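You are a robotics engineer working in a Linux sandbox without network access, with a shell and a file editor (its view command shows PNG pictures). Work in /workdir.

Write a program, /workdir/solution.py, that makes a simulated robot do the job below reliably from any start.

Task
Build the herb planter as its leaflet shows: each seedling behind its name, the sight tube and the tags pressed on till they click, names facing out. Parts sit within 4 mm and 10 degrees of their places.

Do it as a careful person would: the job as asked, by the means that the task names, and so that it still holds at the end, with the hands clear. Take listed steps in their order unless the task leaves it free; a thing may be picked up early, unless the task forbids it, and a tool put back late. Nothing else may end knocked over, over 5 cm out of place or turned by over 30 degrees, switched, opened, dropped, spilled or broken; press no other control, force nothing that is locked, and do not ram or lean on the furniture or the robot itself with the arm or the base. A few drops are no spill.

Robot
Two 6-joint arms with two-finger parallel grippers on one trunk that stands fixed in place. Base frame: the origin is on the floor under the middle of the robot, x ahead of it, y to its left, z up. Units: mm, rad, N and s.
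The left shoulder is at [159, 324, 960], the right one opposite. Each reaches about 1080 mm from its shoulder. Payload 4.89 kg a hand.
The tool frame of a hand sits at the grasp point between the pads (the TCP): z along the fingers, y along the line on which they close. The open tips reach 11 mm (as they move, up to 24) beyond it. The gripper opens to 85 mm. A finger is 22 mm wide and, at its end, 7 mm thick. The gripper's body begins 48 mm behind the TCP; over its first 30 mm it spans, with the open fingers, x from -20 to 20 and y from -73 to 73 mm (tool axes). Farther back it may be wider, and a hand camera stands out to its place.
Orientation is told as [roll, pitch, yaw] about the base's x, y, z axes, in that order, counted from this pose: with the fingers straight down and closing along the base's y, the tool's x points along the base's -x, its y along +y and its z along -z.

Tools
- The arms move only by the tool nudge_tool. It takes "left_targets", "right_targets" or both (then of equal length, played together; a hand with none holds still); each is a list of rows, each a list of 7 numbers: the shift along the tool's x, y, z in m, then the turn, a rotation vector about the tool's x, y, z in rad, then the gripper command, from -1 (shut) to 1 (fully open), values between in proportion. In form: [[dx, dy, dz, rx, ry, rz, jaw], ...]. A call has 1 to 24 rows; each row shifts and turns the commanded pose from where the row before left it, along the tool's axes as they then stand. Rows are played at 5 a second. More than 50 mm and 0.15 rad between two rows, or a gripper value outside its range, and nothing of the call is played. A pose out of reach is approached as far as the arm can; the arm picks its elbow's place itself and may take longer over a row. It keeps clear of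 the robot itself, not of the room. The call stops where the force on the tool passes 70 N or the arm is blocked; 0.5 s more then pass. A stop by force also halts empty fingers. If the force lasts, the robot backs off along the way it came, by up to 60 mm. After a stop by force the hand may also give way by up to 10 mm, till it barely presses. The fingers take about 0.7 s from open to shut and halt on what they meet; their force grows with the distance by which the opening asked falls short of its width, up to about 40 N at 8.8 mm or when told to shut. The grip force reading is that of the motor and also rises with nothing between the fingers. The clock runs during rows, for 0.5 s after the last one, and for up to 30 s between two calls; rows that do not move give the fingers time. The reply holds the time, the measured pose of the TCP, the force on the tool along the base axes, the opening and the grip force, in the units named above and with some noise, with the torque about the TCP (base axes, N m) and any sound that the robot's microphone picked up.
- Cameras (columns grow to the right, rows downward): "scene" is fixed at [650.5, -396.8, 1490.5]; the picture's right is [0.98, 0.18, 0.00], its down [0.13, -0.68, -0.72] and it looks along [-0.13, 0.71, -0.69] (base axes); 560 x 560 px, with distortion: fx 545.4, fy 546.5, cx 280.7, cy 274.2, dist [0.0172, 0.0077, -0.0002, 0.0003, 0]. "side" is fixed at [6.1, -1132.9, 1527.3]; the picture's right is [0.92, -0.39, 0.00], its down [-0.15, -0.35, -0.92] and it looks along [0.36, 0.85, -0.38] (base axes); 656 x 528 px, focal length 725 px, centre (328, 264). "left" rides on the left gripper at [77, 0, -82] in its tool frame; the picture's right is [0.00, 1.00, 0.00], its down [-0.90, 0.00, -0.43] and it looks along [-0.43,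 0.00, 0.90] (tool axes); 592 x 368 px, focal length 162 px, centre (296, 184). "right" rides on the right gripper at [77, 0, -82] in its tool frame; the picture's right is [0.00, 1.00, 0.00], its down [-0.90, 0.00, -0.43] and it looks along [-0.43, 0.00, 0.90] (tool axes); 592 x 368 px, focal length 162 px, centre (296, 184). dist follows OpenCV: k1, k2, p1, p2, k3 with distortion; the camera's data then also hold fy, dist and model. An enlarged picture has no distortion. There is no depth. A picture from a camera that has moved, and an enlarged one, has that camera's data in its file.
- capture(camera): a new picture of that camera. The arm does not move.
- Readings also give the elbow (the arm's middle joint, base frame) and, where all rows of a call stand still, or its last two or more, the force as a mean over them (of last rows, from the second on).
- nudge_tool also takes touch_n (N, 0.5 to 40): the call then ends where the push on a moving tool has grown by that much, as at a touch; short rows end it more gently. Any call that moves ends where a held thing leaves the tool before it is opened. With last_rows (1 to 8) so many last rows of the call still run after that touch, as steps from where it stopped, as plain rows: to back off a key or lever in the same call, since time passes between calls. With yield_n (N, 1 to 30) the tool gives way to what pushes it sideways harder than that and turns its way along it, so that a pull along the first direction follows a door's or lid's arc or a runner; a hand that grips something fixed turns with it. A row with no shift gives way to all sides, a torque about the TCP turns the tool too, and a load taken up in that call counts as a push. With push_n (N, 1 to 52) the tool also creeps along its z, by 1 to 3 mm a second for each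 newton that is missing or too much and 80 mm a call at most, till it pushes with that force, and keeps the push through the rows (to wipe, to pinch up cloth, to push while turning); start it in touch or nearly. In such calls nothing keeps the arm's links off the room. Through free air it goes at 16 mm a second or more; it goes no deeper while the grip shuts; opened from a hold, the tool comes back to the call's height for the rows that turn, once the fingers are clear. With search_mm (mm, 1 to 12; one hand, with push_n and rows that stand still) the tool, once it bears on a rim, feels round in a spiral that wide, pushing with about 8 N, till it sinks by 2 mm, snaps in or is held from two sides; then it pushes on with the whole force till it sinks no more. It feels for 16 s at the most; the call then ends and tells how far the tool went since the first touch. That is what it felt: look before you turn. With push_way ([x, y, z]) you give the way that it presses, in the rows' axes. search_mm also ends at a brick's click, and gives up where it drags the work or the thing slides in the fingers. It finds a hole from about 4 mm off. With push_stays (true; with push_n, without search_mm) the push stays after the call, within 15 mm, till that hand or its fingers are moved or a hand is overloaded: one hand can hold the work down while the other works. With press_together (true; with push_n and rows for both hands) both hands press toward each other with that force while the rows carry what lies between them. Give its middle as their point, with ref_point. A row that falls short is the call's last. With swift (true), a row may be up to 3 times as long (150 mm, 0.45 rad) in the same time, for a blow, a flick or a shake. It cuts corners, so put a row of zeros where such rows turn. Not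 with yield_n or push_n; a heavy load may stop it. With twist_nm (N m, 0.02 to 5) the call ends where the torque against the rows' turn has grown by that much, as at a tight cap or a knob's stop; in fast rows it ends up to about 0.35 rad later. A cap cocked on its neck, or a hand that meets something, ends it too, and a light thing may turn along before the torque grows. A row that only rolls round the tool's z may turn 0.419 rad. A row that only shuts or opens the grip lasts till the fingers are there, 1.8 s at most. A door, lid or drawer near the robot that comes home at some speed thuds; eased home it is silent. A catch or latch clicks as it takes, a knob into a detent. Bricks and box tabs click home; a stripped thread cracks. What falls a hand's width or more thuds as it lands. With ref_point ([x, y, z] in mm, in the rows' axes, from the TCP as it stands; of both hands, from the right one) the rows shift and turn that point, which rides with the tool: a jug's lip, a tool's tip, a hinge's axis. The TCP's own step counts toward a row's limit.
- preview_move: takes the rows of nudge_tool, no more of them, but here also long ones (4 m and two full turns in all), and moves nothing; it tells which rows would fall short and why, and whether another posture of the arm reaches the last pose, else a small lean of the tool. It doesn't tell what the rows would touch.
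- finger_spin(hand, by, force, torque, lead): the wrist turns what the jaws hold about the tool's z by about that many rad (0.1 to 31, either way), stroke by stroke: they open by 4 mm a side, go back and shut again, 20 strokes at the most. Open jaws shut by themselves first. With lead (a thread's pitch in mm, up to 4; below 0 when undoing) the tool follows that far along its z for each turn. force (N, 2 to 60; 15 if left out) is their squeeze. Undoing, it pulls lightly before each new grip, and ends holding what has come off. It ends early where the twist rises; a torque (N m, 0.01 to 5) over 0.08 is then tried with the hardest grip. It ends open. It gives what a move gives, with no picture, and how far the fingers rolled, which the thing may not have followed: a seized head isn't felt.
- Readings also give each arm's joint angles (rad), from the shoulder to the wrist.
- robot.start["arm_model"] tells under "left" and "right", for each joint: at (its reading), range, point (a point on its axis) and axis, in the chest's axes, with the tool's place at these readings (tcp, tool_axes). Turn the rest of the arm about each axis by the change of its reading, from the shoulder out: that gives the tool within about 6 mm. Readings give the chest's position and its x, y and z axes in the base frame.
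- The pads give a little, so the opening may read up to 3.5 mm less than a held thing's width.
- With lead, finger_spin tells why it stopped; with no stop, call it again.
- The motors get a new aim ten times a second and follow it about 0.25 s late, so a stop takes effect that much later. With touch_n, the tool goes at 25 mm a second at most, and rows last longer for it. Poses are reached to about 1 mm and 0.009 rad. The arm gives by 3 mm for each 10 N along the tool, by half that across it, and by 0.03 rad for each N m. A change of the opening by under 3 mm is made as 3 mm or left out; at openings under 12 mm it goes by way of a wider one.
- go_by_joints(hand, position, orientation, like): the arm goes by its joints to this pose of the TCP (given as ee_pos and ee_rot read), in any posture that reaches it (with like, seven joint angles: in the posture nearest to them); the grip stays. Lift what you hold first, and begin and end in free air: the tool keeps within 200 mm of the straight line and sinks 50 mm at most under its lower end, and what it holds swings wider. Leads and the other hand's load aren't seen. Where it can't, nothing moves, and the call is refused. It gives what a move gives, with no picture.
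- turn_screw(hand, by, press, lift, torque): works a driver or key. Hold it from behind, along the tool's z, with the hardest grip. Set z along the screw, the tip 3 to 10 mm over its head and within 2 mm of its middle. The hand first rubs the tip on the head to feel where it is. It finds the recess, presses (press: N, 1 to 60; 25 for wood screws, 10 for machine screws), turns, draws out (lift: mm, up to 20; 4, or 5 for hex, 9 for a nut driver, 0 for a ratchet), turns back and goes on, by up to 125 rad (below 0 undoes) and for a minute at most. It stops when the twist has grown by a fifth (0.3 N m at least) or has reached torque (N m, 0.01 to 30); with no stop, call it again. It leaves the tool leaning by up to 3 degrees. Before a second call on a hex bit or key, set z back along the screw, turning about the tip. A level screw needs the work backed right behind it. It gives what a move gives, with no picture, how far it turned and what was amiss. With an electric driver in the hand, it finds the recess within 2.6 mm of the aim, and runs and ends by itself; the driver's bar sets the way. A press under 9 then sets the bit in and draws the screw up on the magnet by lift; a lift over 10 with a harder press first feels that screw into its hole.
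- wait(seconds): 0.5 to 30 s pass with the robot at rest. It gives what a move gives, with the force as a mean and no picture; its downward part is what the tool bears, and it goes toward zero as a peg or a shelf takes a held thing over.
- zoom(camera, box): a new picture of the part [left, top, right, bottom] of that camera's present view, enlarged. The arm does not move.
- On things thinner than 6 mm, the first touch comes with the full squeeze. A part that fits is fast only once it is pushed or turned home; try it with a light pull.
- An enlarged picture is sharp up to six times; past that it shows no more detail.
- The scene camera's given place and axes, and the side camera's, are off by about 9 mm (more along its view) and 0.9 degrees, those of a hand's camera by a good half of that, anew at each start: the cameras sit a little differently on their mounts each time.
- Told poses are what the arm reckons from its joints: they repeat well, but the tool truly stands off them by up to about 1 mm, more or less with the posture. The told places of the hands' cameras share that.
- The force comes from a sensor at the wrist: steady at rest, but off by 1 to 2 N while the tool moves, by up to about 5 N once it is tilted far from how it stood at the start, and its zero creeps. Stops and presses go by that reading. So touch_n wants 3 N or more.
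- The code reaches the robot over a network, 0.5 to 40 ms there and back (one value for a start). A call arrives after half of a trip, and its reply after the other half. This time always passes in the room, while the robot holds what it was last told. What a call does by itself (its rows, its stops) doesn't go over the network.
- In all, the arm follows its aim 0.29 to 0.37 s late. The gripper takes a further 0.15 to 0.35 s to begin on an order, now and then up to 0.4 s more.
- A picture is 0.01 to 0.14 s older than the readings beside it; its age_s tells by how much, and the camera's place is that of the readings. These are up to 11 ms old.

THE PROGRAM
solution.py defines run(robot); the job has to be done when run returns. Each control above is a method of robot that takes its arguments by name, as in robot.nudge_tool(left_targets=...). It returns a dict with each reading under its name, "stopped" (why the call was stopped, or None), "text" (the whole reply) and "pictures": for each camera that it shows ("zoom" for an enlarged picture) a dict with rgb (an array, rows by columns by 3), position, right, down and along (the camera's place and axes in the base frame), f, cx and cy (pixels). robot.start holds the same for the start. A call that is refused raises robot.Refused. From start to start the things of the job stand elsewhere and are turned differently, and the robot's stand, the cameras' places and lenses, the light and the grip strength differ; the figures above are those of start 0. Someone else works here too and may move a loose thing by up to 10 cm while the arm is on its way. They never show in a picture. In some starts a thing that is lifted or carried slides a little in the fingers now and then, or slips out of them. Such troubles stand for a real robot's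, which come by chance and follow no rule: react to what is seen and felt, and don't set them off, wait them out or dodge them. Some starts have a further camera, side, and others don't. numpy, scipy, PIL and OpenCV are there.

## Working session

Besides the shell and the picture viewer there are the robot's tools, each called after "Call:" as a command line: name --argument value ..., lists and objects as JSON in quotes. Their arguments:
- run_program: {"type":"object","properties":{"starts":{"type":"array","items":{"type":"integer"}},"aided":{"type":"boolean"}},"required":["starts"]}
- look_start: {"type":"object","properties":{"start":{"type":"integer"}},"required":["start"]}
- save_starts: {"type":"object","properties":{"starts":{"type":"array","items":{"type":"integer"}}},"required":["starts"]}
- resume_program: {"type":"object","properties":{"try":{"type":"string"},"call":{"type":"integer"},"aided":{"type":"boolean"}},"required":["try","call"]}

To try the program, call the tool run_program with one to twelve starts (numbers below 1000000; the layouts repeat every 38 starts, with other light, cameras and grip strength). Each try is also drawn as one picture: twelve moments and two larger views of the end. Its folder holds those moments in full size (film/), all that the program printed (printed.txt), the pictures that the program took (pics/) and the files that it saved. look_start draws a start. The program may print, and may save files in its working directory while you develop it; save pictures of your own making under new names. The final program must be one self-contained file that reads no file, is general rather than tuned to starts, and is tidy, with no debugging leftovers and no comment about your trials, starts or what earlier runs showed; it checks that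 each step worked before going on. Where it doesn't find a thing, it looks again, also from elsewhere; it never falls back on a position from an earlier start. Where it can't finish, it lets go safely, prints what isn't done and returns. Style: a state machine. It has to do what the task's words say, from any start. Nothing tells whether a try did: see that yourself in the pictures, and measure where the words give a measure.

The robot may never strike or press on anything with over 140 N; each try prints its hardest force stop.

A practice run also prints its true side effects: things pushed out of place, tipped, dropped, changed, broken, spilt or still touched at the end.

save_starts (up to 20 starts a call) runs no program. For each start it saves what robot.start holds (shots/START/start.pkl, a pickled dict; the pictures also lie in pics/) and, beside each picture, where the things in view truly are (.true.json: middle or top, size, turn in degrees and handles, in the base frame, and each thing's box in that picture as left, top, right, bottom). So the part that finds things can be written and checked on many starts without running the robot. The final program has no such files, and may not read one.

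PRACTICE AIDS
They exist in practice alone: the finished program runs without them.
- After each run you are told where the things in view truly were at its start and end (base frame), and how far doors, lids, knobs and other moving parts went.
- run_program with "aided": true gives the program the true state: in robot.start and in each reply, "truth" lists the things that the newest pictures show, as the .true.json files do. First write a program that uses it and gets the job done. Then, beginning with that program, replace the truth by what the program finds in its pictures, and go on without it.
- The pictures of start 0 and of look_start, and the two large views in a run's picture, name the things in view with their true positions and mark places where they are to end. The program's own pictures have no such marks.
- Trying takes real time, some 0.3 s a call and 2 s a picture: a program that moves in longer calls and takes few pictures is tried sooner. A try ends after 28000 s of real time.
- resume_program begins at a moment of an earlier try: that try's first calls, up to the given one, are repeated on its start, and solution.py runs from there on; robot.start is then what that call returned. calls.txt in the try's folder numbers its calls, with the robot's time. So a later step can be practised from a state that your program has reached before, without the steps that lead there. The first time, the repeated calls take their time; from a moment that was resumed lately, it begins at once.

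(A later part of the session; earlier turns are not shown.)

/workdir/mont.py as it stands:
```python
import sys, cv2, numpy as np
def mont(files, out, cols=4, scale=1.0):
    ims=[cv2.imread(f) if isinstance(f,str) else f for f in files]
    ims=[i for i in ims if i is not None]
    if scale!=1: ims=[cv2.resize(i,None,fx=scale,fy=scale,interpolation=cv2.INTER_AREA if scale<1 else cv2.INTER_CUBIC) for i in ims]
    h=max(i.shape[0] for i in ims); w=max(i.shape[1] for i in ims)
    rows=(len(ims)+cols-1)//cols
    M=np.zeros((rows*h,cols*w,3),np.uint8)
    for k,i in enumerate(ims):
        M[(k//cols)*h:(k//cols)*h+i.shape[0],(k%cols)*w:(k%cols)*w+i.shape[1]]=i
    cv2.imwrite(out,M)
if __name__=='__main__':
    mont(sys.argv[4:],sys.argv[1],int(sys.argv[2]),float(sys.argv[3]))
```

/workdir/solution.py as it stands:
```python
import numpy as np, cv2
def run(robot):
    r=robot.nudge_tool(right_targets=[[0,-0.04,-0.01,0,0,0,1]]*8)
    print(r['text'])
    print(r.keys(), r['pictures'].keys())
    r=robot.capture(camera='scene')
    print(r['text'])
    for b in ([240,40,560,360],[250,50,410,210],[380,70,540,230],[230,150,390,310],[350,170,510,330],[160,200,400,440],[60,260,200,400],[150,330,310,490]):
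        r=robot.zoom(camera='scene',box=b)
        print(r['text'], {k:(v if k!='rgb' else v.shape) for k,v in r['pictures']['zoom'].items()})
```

```bash
cd /workdir; ls -R runs/004_start4 | head -80; cat runs/004_start4/calls.txt; head -c 2500 runs/004_start4/printed.txt
```

```text
runs/004_start4:
calls.txt
film
film.png
pics
printed.txt
solution.py

runs/004_start4/film:
00_0s.png
01_0s.png
02_0s.png
03_2s.png
04_2s.png
05_2s.png
06_2s.png
07_2s.png
08_2s.png
09_3s.png
10_3s.png
11_3s.png

runs/004_start4/pics:
000_left.json
000_left.png
000_right.json
000_right.png
000_scene.json
000_scene.png
000_side.json
000_side.png
002_scene.json
002_scene.png
003_zoom.json
003_zoom.png
004_zoom.json
004_zoom.png
005_zoom.json
005_zoom.png
006_zoom.json
006_zoom.png
007_zoom.json
007_zoom.png
008_zoom.json
008_zoom.png
009_zoom.json
009_zoom.png
010_zoom.json
010_zoom.png
1 2.3 s nudge_tool
2 2.3 s capture
3 2.3 s zoom
4 2.4 s zoom
5 2.4 s zoom
6 2.4 s zoom
7 2.5 s zoom
8 2.5 s zoom
9 2.5 s zoom
10 2.6 s zoom
time: 2.3
left_ee_pos: [461.4, 557.2, 1015.6]
left_ee_rot: [0.0, 0.0, 0.002]
left_contact_force: [0.4, -0.2, -0.4]
left_torque: [0.03, 0.06, 0.02]
left_opening: 85.2
left_grasp_force: 0.1
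left_joint angles: [-0.651, -0.166, 0.0, 2.053, 1.887, 1.571, -0.649]
left_elbow: [8.1, 372.0, 1378.9]
right_ee_pos: [560.2, -310.4, 1127.1]
right_ee_rot: [0.004, 0.0, 0.0]
right_contact_force: [0.0, -0.2, 0.3]
right_torque: [0.02, 0.0, -0.01]
right_opening: 85.2
right_grasp_force: 0.1
right_joint angles: [-0.052, 0.005, 0.0, 1.606, 1.611, 1.567, -0.052]
right_elbow: [61.9, -413.0, 1384.9]
right joints allow a turn about the tool's z of: [2.967, -2.967]
chest position: [0.0, 0.1, 960.0]
chest axes: [[1.0, -0.0001, 0.0], [0.0001, 1.0, 0.0], [0.0, 0.0, 1.0]]
dict_keys(['stopped', 'text', 'time', 'left_ee_pos', 'left_ee_rot', 'left_contact_force', 'left_torque', 'left_opening', 'left_grasp_force', 'left_joint angles', 'left_elbow', 'right_ee_pos', 'right_ee_rot', 'right_contact_force', 'right_torque', 'right_opening', 'right_grasp_force', 'right_joint angles', 'right_elbow', "right joints allow a turn about the tool's z of", 'chest position', 'chest axes', 'truth', 'pictures']) dict_keys([])
taken
1.76 times; it has an f, cx and cy of its own {'position': array([  88.8, -145.1, 1601.4]), 'right': array([ 0.712 , -0.7022,  0.    ]), 'down': array([-0.5102, -0.5173, -0.6871]), 'along': array([ 0.4825,  0.4892, -0.7266]), 'f': 1181.6, 'cx': 71.4, 'cy': 409.5, 'age_s': 0.083, 'rgb': (560, 560, 3)}
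3.50 times; it has an f, cx and cy of its own {'position': array([  88.8, -145.1, 1601.4]), 'right': array([ 0.712 , -0.7022,  0.    ]), 'down': array([-0.5102, -0.5173, -0.6871]), 'along': array([ 0.4825,  0.4892, -0.7266]), 'f': 2357.8, 'cx': 107.5, 'cy': 782.9, 'age_s': 0.057, 'rgb': (560, 560, 3)}
3.51 times; it has an f, cx and cy of its own {'position': array([  88.8, -145.1, 1601.4]), 'right': array([ 0.712 , -0.7022,  0.    ]), 'down': array([-0.5102, -0.5173, -0.6871]), 'along': array([ 0.4825,  0.4892, -0.7266]), 'f': 2365.0, 'cx': -348.2, 'cy': 714.4, 'age_s': 0.087, 'rgb': (560, 560, 3)}
3.50 times; it has an f, cx and cy of its own {'position': array([  88.8, -145.1, 1601.4]), 'right': array([ 0.712 , -0.7022,  0.    ]), 'down': array([-0.5102, -0.5173, -0.6871]), 'along': array([ 0.4825,  0.4892, -0.7266]), 'f': 2356.6, 'cx': 177.4, 'cy': 434.1, 'age_s': 0.05, 'rgb': (560, 560, 3)}
3.51 times; it has an f, cx and cy of its own {'position': array([  88.8, -145.1, 1601.4]),
```

View /workdir/runs/004_start4/film.png

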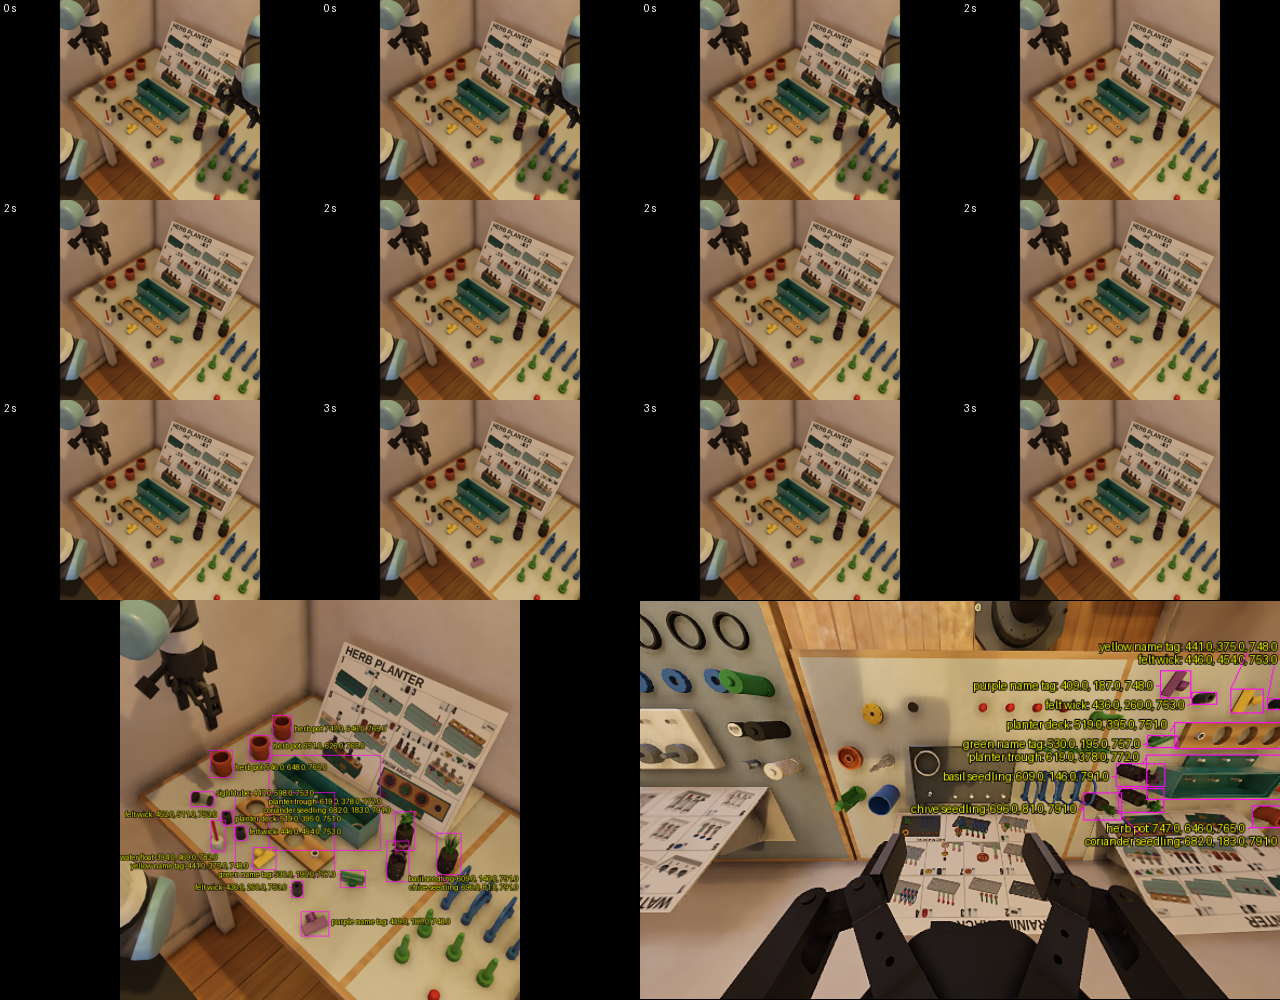

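```bash
cd /workdir; python3 mont.py v/a.png 2 1.6 runs/004_start4/pics/00{4,5,6,7}_zoom.png; python3 mont.py v/b.png 2 1.6 runs/004_start4/pics/0{03,08,09,10}_zoom.png
```

```text
(no output)
```

View /workdir/v/a.png

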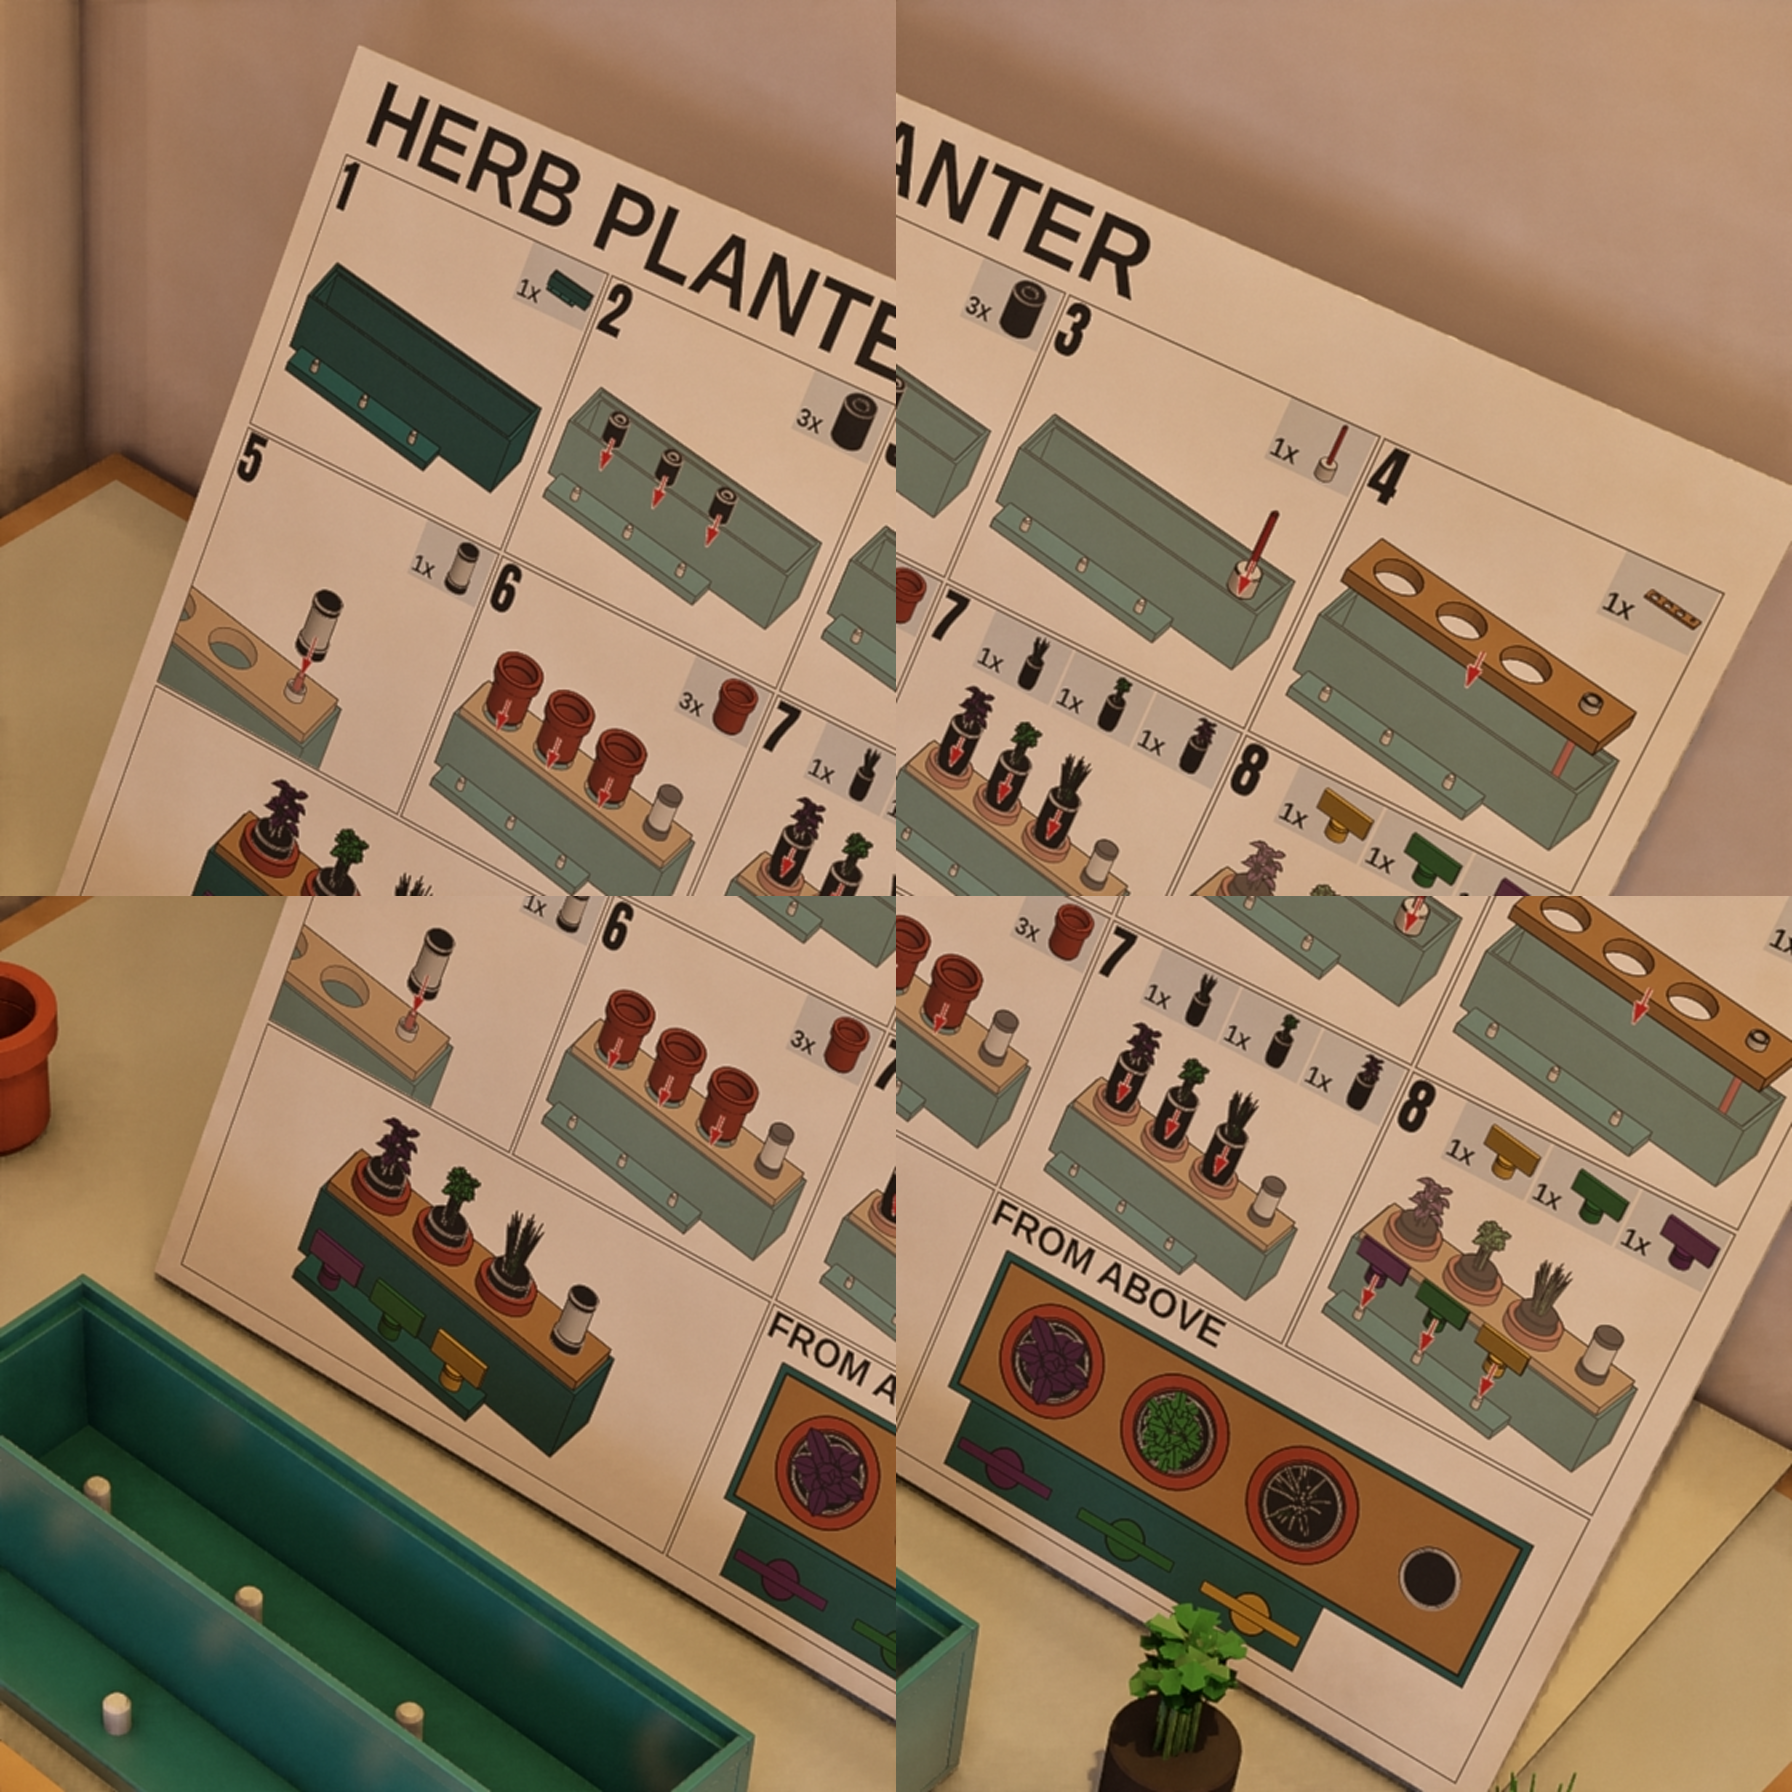

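View /workdir/v/b.png

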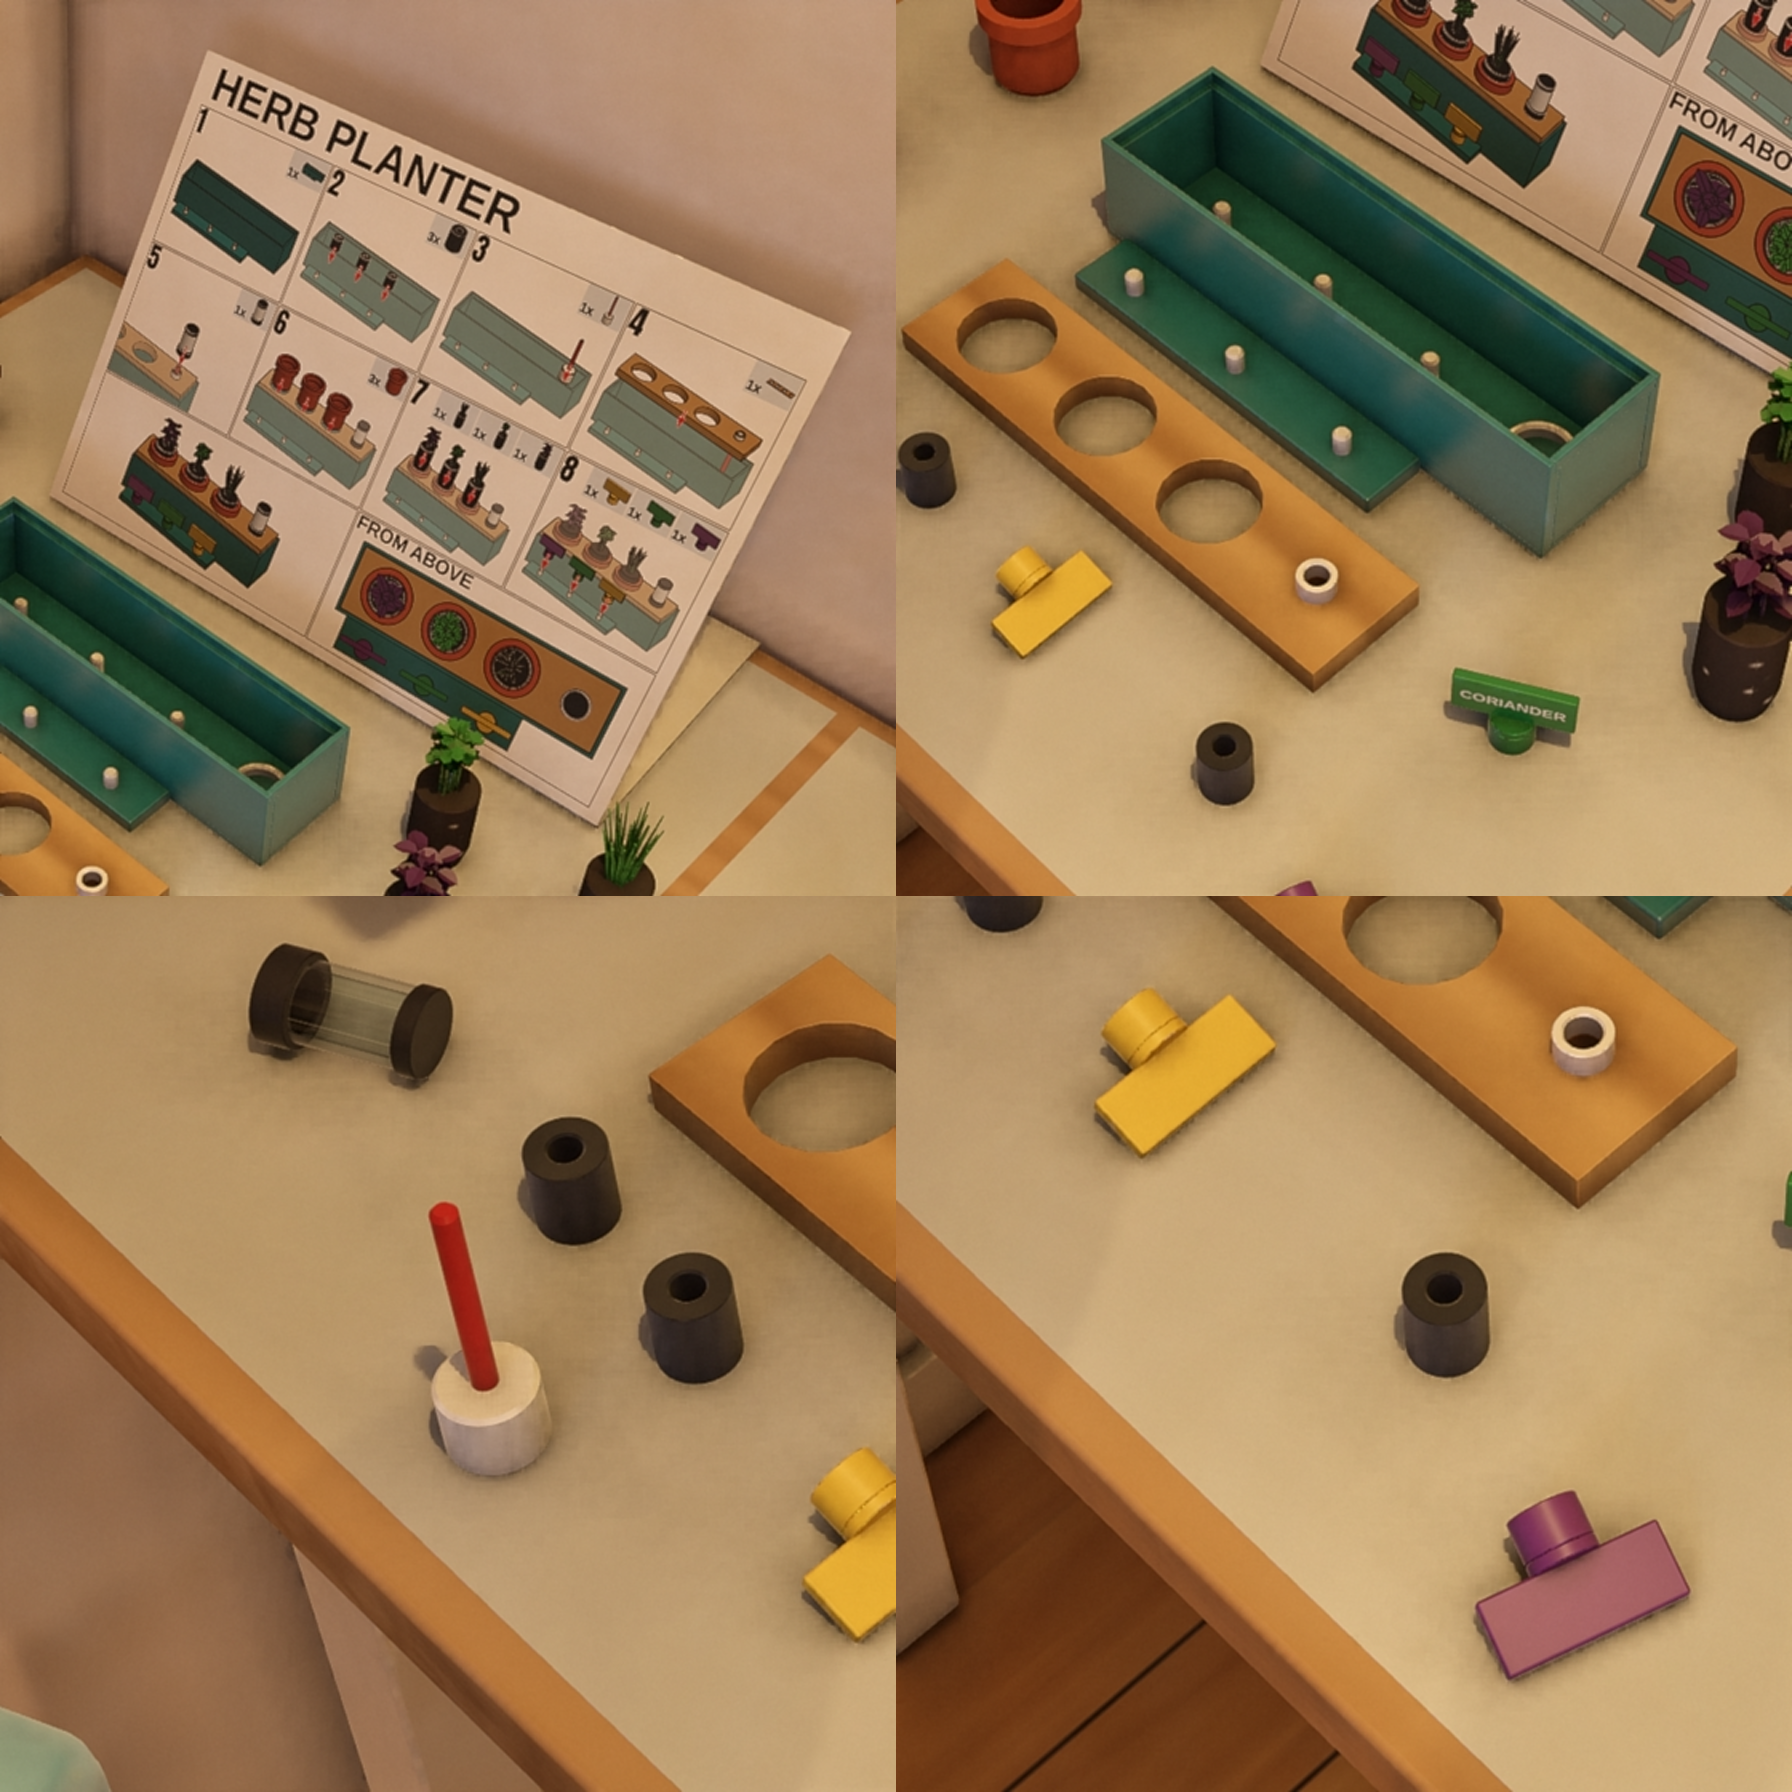

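```bash
cd /workdir; cat > base.py <<'E'
import numpy as np, cv2, pickle, time
from scipy.spatial.transform import Rotation as Rot
R0=np.diag([-1.,1,-1])
def rot_of(rpy): return Rot.from_euler('xyz',rpy).as_matrix()@R0
def down(yaw,tilt=0.0):
    return Rot.from_euler('z',yaw).as_matrix()@R0@Rot.from_euler('y',tilt).as_matrix()
class Bot:
    def __init__(s,robot):
        s.r=robot; s.last=robot.start; s.jaw={'left':1,'right':1}; s.shots=[]
    def pose(s,h='left'):
        return np.array(s.last[h+'_ee_pos'],float),rot_of(s.last[h+'_ee_rot'])
    def rows(s,p0,Ra,p1,Rb,jaw,step=45,turn=0.14):
        rv=Rot.from_matrix(Ra.T@Rb).as_rotvec()
        n=int(max(1,np.ceil(np.linalg.norm(p1-p0)/step),np.ceil(np.linalg.norm(rv)/turn)))
        out=[];R=Ra;d=Rot.from_rotvec(rv/n).as_matrix()
        for i in range(n):
            out.append([*(R.T@(p1-p0)/n/1000),*(rv/n),jaw]);R=R@d
        return [[float(x) for x in r] for r in out]
    def go(s,p,R=None,h='left',width=None,step=45,**kw):
        p0,Ra=s.pose(h)
        if R is None:R=Ra
        if width is not None: s.jaw[h]=float(np.clip(width/42.5-1,-1,1))
        rows=s.rows(p0,Ra,np.array(p,float),R,s.jaw[h],step)
        for i in range(0,len(rows),24):
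            s.last=s.r.nudge_tool(**{h+'_targets':rows[i:i+24]},**kw)
            if s.last['stopped']: print('STOP',s.last['stopped']);break
        return s.last
    def shot(s,cam='left',box=None,tag=''):
        r=s.r.capture(camera=cam) if box is None else s.r.zoom(camera=cam,box=[int(b) for b in box])
        pic=r['pictures'][cam if box is None else 'zoom']
        s.shots.append(dict(pic=pic,cam=cam,box=box,tag=tag,read={k:v for k,v in s.last.items() if k not in('pictures',)},truth=r.get('truth')))
        return pic
    def save(s):
        pickle.dump(s.shots,open('shots.pkl','wb'))
def proj(pic,P):
    d=np.asarray(P,float)-pic['position']
    z=d@pic['along']
    return np.stack([pic['cx']+pic['f']*(d@pic['right'])/z,pic['cy']+pic['f']*(d@pic['down'])/z],-1)
E
cat base.py > solution.py; cat >> solution.py <<'E'
def run(robot):
    b=Bot(robot)
    b.go([450,-350,1150],h='right')
    b.go([600,380,1080],down(0)); print(b.last['text'])
    b.shot(); b.shot(box=[148,20,444,204])
    def zoomat(P,k,tag):
        p,R=b.pose()
        pic=dict(position=p+R@[77,0,-82],right=R@[0,1,0],down=R@[-0.9024,0,-0.431],along=R@[-0.431,0,0.9024],f=161.6,cx=296,cy=184)
        u,v=proj(pic,P); w,h=296/k,184/k
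        u=np.clip(u,w,592-w);v=np.clip(v,h,368-h)
        return b.shot(box=[u-w,v-h,u+w,v+h],tag=tag)
    b.go([700,378,900],down(0)); print(b.last['text'])
    b.shot()
    zoomat([619,378,780],2,'trough')
    zoomat([619,470,760],4,'trough')
    zoomat([619,290,760],4,'trough')
    b.shot(box=[148,150,444,334],tag='fingers')
    b.go([596,395,880],down(0))
    zoomat([519,395,750],1.8,'deck')
    zoomat([519,300,750],4,'deck')
    b.go([596,395,880],down(0),width=22)
    b.go([596,395,880],down(0),width=22)
    b.shot(box=[148,150,444,334],tag='fingers')
    print(b.last['text'])
    b.shot('side');b.shot('scene')
    b.go([520,420,880],down(0),width=85)
    zoomat([441,375,750],5,'tag')
    zoomat([420,480,760],3,'wick')
    b.go([520,540,900],down(0))
    zoomat([447,598,750],5,'tube')
    zoomat([546,648,765],4,'pot')
    b.shot()
    b.shot('side');b.shot('scene')
    print(b.last['text']); print(b.shots[-1]['truth'])
    b.save()
E
```

```text
(no output)
```

Call:
run_program --starts '[4]' --aided true

```text
start 4: the program ran to its end; ended at 13 s after 27 calls; force stops 0; side effects: none; picture: runs/005_start4/film.png
truly, at the start (base frame, mm): planter trough middle [619.0, 378.0, 772.0], turned -90.0 degrees; planter deck middle [519.0, 395.0, 751.0], turned -90.0 degrees; felt wick middle [452.0, 511.0, 753.0], turned -114.0 degrees; herb pot middle [747.0, 646.0, 765.0], turned 32.0 degrees; basil seedling middle [609.0, 146.0, 791.0], turned -82.0 degrees; felt wick middle [446.0, 454.0, 753.0], turned 79.0 degrees; herb pot middle [546.0, 648.0, 765.0], turned 31.0 degrees; coriander seedling middle [682.0, 183.0, 791.0], turned -81.0 degrees; felt wick middle [436.0, 260.0, 753.0], turned -17.0 degrees; herb pot middle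 [651.0, 626.0, 765.0], turned -120.0 degrees; chive seedling middle [696.0, 81.0, 791.0], turned -90.0 degrees; water float middle [394.0, 469.0, 783.0], turned 99.0 degrees; purple name tag middle [409.0, 187.0, 748.0], turned -18.0 degrees; green name tag middle [530.0, 195.0, 757.0], turned -61.0 degrees; yellow name tag middle [441.0, 375.0, 748.0], turned 2.0 degrees; sight tube middle [447.0, 598.0, 753.0], turned -63.0 degrees
truly, at the end (base frame, mm): planter trough middle [619.0, 378.0, 772.0], turned -90.0 degrees; planter deck middle [519.0, 395.0, 751.0], turned -90.0 degrees; felt wick middle [452.0, 511.0, 753.0], turned -114.0 degrees; herb pot middle [747.0, 646.0, 765.0], turned 32.0 degrees; basil seedling middle [609.0, 146.0, 791.0], turned -82.0 degrees; felt wick middle [446.0, 454.0, 753.0], turned 79.0 degrees; herb pot middle [546.0, 648.0, 765.0], turned 31.0 degrees; coriander seedling middle [682.0, 183.0, 791.0], turned -81.0 degrees; felt wick middle [436.0, 260.0, 753.0], turned -17.0 degrees; herb pot middle [651.0, 626.0, 765.0], turned -120.0 degrees; chive seedling middle [696.0, 81.0, 791.0], turned -90.0 degrees; water float middle [394.0, 469.0, 783.0], turned 99.0 degrees; purple name tag middle [409.0, 187.0, 748.0], turned -18.0 degrees; green name tag middle [530.0, 195.0, 757.0], turned -61.0 degrees; yellow name tag middle [441.0, 375.0, 748.0], turned 2.0 degrees; sight tube middle [447.0, 598.0, 753.0], turned -63.0 degrees
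92, 1.508, 1.571, -0.168]
right_elbow: [-56.1, -393.0, 1367.9]
left joints allow a turn about the tool's z of: [2.443, -3.491]
chest position: [0.0, 0.1, 960.0]
chest axes: [[1.0, 0.0, 0.0], [0.0, 1.0, 0.0], [0.0, 0.0, 1.0]]
[{'name': 'planter trough', 'centre': [619.0, 378.0, 772.0], 'size': [270.0, 103.0, 64.0], 'yaw': -90.0, 'tilt': 0, 'foot_top_z': [740.0, 804.0]}, {'name': 'planter deck', 'centre': [519.0, 395.0, 751.0], 'size': [262.0, 62.0, 23.0], 'yaw': -90.0, 'tilt': 0, 'foot_top_z': [740.0, 763.0]}, {'name': 'felt wick', 'centre': [452.0, 511.0, 753.0], 'size': [22.0, 22.0, 26.0], 'yaw': -114.0, 'tilt': 0, 'foot_top_z': [740.0, 765.0]}, {'name': 'herb pot', 'centre': [747.0, 646.0, 765.0], 'size': [52.0, 52.0, 51.0], 'yaw': 32.0, 'tilt': 0, 'foot_top_z': [740.0, 791.0]}, {'name': 'basil seedling', 'centre': [609.0, 146.0, 791.0], 'size': [38.0, 38.0, 102.0], 'yaw': -82.0, 'tilt': 0, 'foot_top_z': [740.0, 842.0]}, {'name': 'felt wick', 'centre': [446.0, 454.0, 753.0], 'size': [22.0, 22.0, 26.0], 'yaw': 79.0, 'tilt': 0, 'foot_top_z': [740.0, 765.0]}, {'name': 'herb pot', 'centre': [546.0, 648.0, 765.0], 'size': [52.0, 52.0, 51.0], 'yaw': 31.0, 'tilt': 0, 'foot_top_z': [740.0, 791.0]}, {'name': 'coriander seedling', 'centre': [682.0, 183.0, 791.0], 'size': [38.0, 38.0, 102.0], 'yaw': -81.0, 'tilt': 0, 'foot_top_z': [740.0, 842.0]}, {'name': 'felt wick', 'centre': [436.0, 260.0, 753.0], 'size': [22.0, 22.0, 26.0], 'yaw': -17.0, 'tilt': 0, 'foot_top_z': [740.0, 765.0]}, {'name': 'herb pot', 'centre': [651.0, 626.0, 765.0], 'size': [52.0, 52.0, 51.0], 'yaw': -120.0, 'tilt': 0, 'foot_top_z': [740.0, 791.0]}, {'name': 'chive seedling', 'centre': [696.0, 81.0, 791.0], 'size': [38.0, 38.0, 102.0], 'yaw': -90.0, 'tilt': 0, 'foot_top_z': [740.0, 842.0]}, {'name': 'water float',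 'centre': [394.0, 469.0, 783.0], 'size': [26.0, 26.0, 86.0], 'yaw': 99.0, 'tilt': 0, 'foot_top_z': [740.0, 826.0]}, {'name': 'purple name tag', 'centre': [409.0, 187.0, 748.0], 'size': [50.0, 19.0, 34.0], 'yaw': -18.0, 'tilt': 109, 'foot_top_z': [733.0, 763.0]}, {'name': 'green name tag', 'centre': [530.0, 195.0, 757.0], 'size': [50.0, 19.0, 34.0], 'yaw': -61.0, 'tilt': 0, 'foot_top_z': [740.0, 774.0]}, {'name': 'yellow name tag', 'centre': [441.0, 375.0, 748.0], 'size': [50.0, 19.0, 34.0], 'yaw': 2.0, 'tilt': 109, 'foot_top_z': [733.0, 763.0]}, {'name': 'sight tube', 'centre': [447.0, 598.0, 753.0], 'size': [27.0, 27.0, 46.0], 'yaw': -63.0, 'tilt': 92, 'foot_top_z': [739.0, 767.0]}]
```

```bash
cd /workdir; ls runs; d=$(ls -d runs/* | tail -1); ls $d $d/pics | head -70 | tr '\n' ' '; head -c 5000 $d/printed.txt
```

```text
002_start1
004_start4
005_start4
runs/005_start4: calls.txt film film.png pics printed.txt shots.pkl solution.py  runs/005_start4/pics: 000_left.json 000_left.png 000_right.json 000_right.png 000_scene.json 000_scene.png 000_side.json 000_side.png 003_left.json 003_left.png 004_zoom.json 004_zoom.png 007_left.json 007_left.png 008_zoom.json 008_zoom.png 009_zoom.json 009_zoom.png 010_zoom.json 010_zoom.png 011_zoom.json 011_zoom.png 013_zoom.json 013_zoom.png 014_zoom.json 014_zoom.png 017_zoom.json 017_zoom.png 018_side.json 018_side.png 019_scene.json 019_scene.png 021_zoom.json 021_zoom.png 022_zoom.json 022_zoom.png 024_zoom.json 024_zoom.png 025_zoom.json 025_zoom.png 026_left.json 026_left.png 027_side.json 027_side.png 028_scene.json 028_scene.png time: 4.4
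left_ee_pos: [600.6, 379.6, 1079.3]
left_ee_rot: [0.003, 0.002, 0.002]
left_contact_force: [0.1, -0.2, 0.2]
left_torque: [0.02, 0.03, 0.02]
left_opening: 85.2
left_grasp_force: 0.0
left_joint angles: [-0.175, 0.091, 0.0, 1.639, 1.728, 1.574, -0.173]
left_elbow: [99.0, 419.8, 1383.0]
right_ee_pos: [449.8, -349.5, 1150.0]
right_ee_rot: [0.0, 0.0, 0.0]
right_contact_force: [-0.1, 0.1, -0.2]
right_torque: [-0.01, -0.01, -0.01]
right_opening: 85.2
right_grasp_force: 0.0
right_joint angles: [-0.168, -0.283, 0.0, 1.792, 1.508, 1.571, -0.168]
right_elbow: [-56.1, -393.0, 1367.9]
left joints allow a turn about the tool's z of: [2.793, -3.142]
chest position: [0.1, 0.1, 960.0]
chest axes: [[1.0, -0.0001, -0.0001], [0.0001, 1.0, 0.0], [0.0001, 0.0, 1.0]]
time: 6.1
left_ee_pos: [699.7, 377.6, 900.8]
left_ee_rot: [0.0, 0.002, 0.0]
left_contact_force: [-0.4, 0.0, 0.0]
left_torque: [0.0, -0.05, 0.01]
left_opening: 85.2
left_grasp_force: 0.0
left_joint angles: [-0.145, 0.461, 0.0, 1.639, 2.098, 1.571, -0.143]
left_elbow: [247.8, 440.0, 1340.9]
right_ee_pos: [449.6, -349.7, 1150.0]
right_ee_rot: [0.0, 0.0, 0.0]
right_contact_force: [0.5, -0.1, 0.1]
right_torque: [0.02, 0.08, 0.01]
right_opening: 85.2
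right_grasp_force: 0.1
right_joint angles: [-0.168, -0.283, 0.0, 1.792, 1.508, 1.571, -0.168]
right_elbow: [-56.1, -393.0, 1367.9]
left joints allow a turn about the tool's z of: [2.793, -3.142]
chest position: [0.0, 0.0, 960.0]
chest axes: [[1.0, -0.0001, 0.0], [0.0001, 1.0, 0.0001], [0.0, -0.0001, 1.0]]
time: 10.1
left_ee_pos: [596.4, 394.8, 880.3]
left_ee_rot: [-0.003, -0.004, 0.002]
left_contact_force: [0.2, 0.0, -0.1]
left_torque: [0.0, 0.04, -0.02]
left_opening: 22.4
left_grasp_force: 0.1
left_joint angles: [-0.206, 0.274, 0.0, 1.979, 2.255, 1.567, -0.204]
left_elbow: [174.0, 436.9, 1369.1]
right_ee_pos: [449.7, -349.8, 1149.7]
right_ee_rot: [0.0, 0.0, 0.0]
right_contact_force: [0.0, -0.2, 0.0]
right_torque: [0.03, 0.0, 0.01]
right_opening: 85.2
right_grasp_force: 0.0
right_joint angles: [-0.168, -0.283, 0.0, 1.792, 1.508, 1.571, -0.168]
right_elbow: [-56.1, -393.0, 1367.9]
left joints allow a turn about the tool's z of: [2.793, -3.142]
chest position: [0.1, 0.1, 960.0]
chest axes: [[1.0, 0.0, -0.0001], [0.0, 1.0, 0.0], [0.0001, 0.0, 1.0]]
time: 13.3
left_ee_pos: [519.5, 540.9, 899.2]
left_ee_rot: [-0.005, 0.0, 0.0]
left_contact_force: [-0.1, 0.2, 0.3]
left_torque: [-0.02, -0.02, 0.0]
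left_opening: 85.2
left_grasp_force: 0.0
left_joint angles: [-0.546, 0.11, 0.0, 2.122, 2.229, 1.566, -0.545]
left_elbow: [103.9, 438.0, 1381.8]
right_ee_pos: [449.7, -349.7, 1149.8]
right_ee_rot: [0.002, 0.0, 0.0]
right_contact_force: [0.2, -0.2, -0.2]
right_torque: [0.03, 0.03, 0.0]
right_opening: 85.2
right_grasp_force: 0.1
right_joint angles: [-0.168, -0.283, 0.0, 1.792, 1.508, 1.571, -0.168]
right_elbow: [-56.1, -393.0, 1367.9]
left joints allow a turn about the tool's z of: [2.443, -3.491]
chest position: [0.0, 0.1, 960.0]
chest axes: [[1.0, 0.0, 0.0], [0.0, 1.0, 0.0], [0.0, 0.0, 1.0]]
[{'name': 'planter trough', 'centre': [619.0, 378.0, 772.0], 'size': [270.0, 103.0, 64.0], 'yaw': -90.0, 'tilt': 0, 'foot_top_z': [740.0, 804.0]}, {'name': 'planter deck', 'centre': [519.0, 395.0, 751.0], 'size': [262.0, 62.0, 23.0], 'yaw': -90.0, 'tilt': 0, 'foot_top_z': [740.0, 763.0]}, {'name': 'felt wick', 'centre': [452.0, 511.0, 753.0], 'size': [22.0, 22.0, 26.0], 'yaw': -114.0, 'tilt': 0, 'foot_top_z': [740.0, 765.0]}, {'name': 'herb pot', 'centre': [747.0, 646.0, 765.0], 'size': [52.0, 52.0, 51.0], 'yaw': 32.0, 'tilt': 0, 'foot_top_z': [740.0, 791.0]}, {'name': 'basil seedling', 'centre': [609.0, 146.0, 791.0], 'size': [38.0, 38.0, 102.0], 'yaw': -82.0, 'tilt': 0, 'foot_top_z': [740.0, 842.0]}, {'name': 'felt wick', 'centre': [446.0, 454.0, 753.0], 'size': [22.0, 22.0, 26.0], 'yaw': 79.0, 'tilt': 0, 'foot_top_z': [740.0, 765.0]}, {'name': 'herb pot', 'centre': [546.0, 648.0, 765.0], 'size': [52.0, 52.0, 51.0], 'yaw': 31.0, 'tilt': 0, 'foot_top_z': [740.0, 791.0]}, {'name': 'coriander seedling', 'centre': [682.0, 183.0, 791.0], 'size': [38.0, 38.0, 102.0], 'yaw': -81.0, 'tilt': 0, 'foot_top_z': [740.0, 842.0]}, {'name': 'felt wick', 'centre': [436.0, 260.0, 753.0], 'size': [22.0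, 22.0, 26.0], 'yaw': -17.0, 'tilt': 0, 'foot_top_z': [740.0, 765.0]}, {'name': 'herb pot', 'centre': [651.0, 626.0, 765.0], 'size': [52.0, 52.0, 51.0], 'yaw': -120.0, 'tilt': 0, 'foot_top_z': [740.0, 791.0]}, {'name': 'chive seedling', 'centre': [696.0, 81.0, 791.0], 'size': [38.0, 38.0, 102.0], 'yaw': -90.0, 'tilt': 0, 'foot_top_z': [740.0, 842.0]}, {'name': 'water float', 'centre': [394.0, 469.0, 783.0], 'size': [26.0, 26.0, 86.0], 'yaw': 99.0, 'tilt': 0, 'foot_top_z': [740.0, 826.0]}, {'name': 'purple name tag', 'centre': [409.0, 187.0, 748.0], 'size': [50.0, 19.0, 34.0], 'yaw': -18.0, 'tilt': 109, 'foot_top_z': [733.0, 763.0]}, {'name': 'green name tag', 'centre': [530.0, 195.0, 757.0], 'size': [50.0, 19.0, 34.0], 'yaw': -61.0, 'tilt': 0, 'foot_top_z': [740.0,
```

```bash
cd /workdir; p=runs/005_start4/pics; python3 mont.py v/a.png 3 1 $p/{003_left,004_zoom,007_left,008_zoom,009_zoom,010_zoom,011_zoom,013_zoom,014_zoom,017_zoom,021_zoom,022_zoom,024_zoom,025_zoom,026_left}.png;  python3 mont.py v/b.png 2 1 $p/{018_side,019_scene,027_side,028_scene}.png
```

```text
(no output)
```

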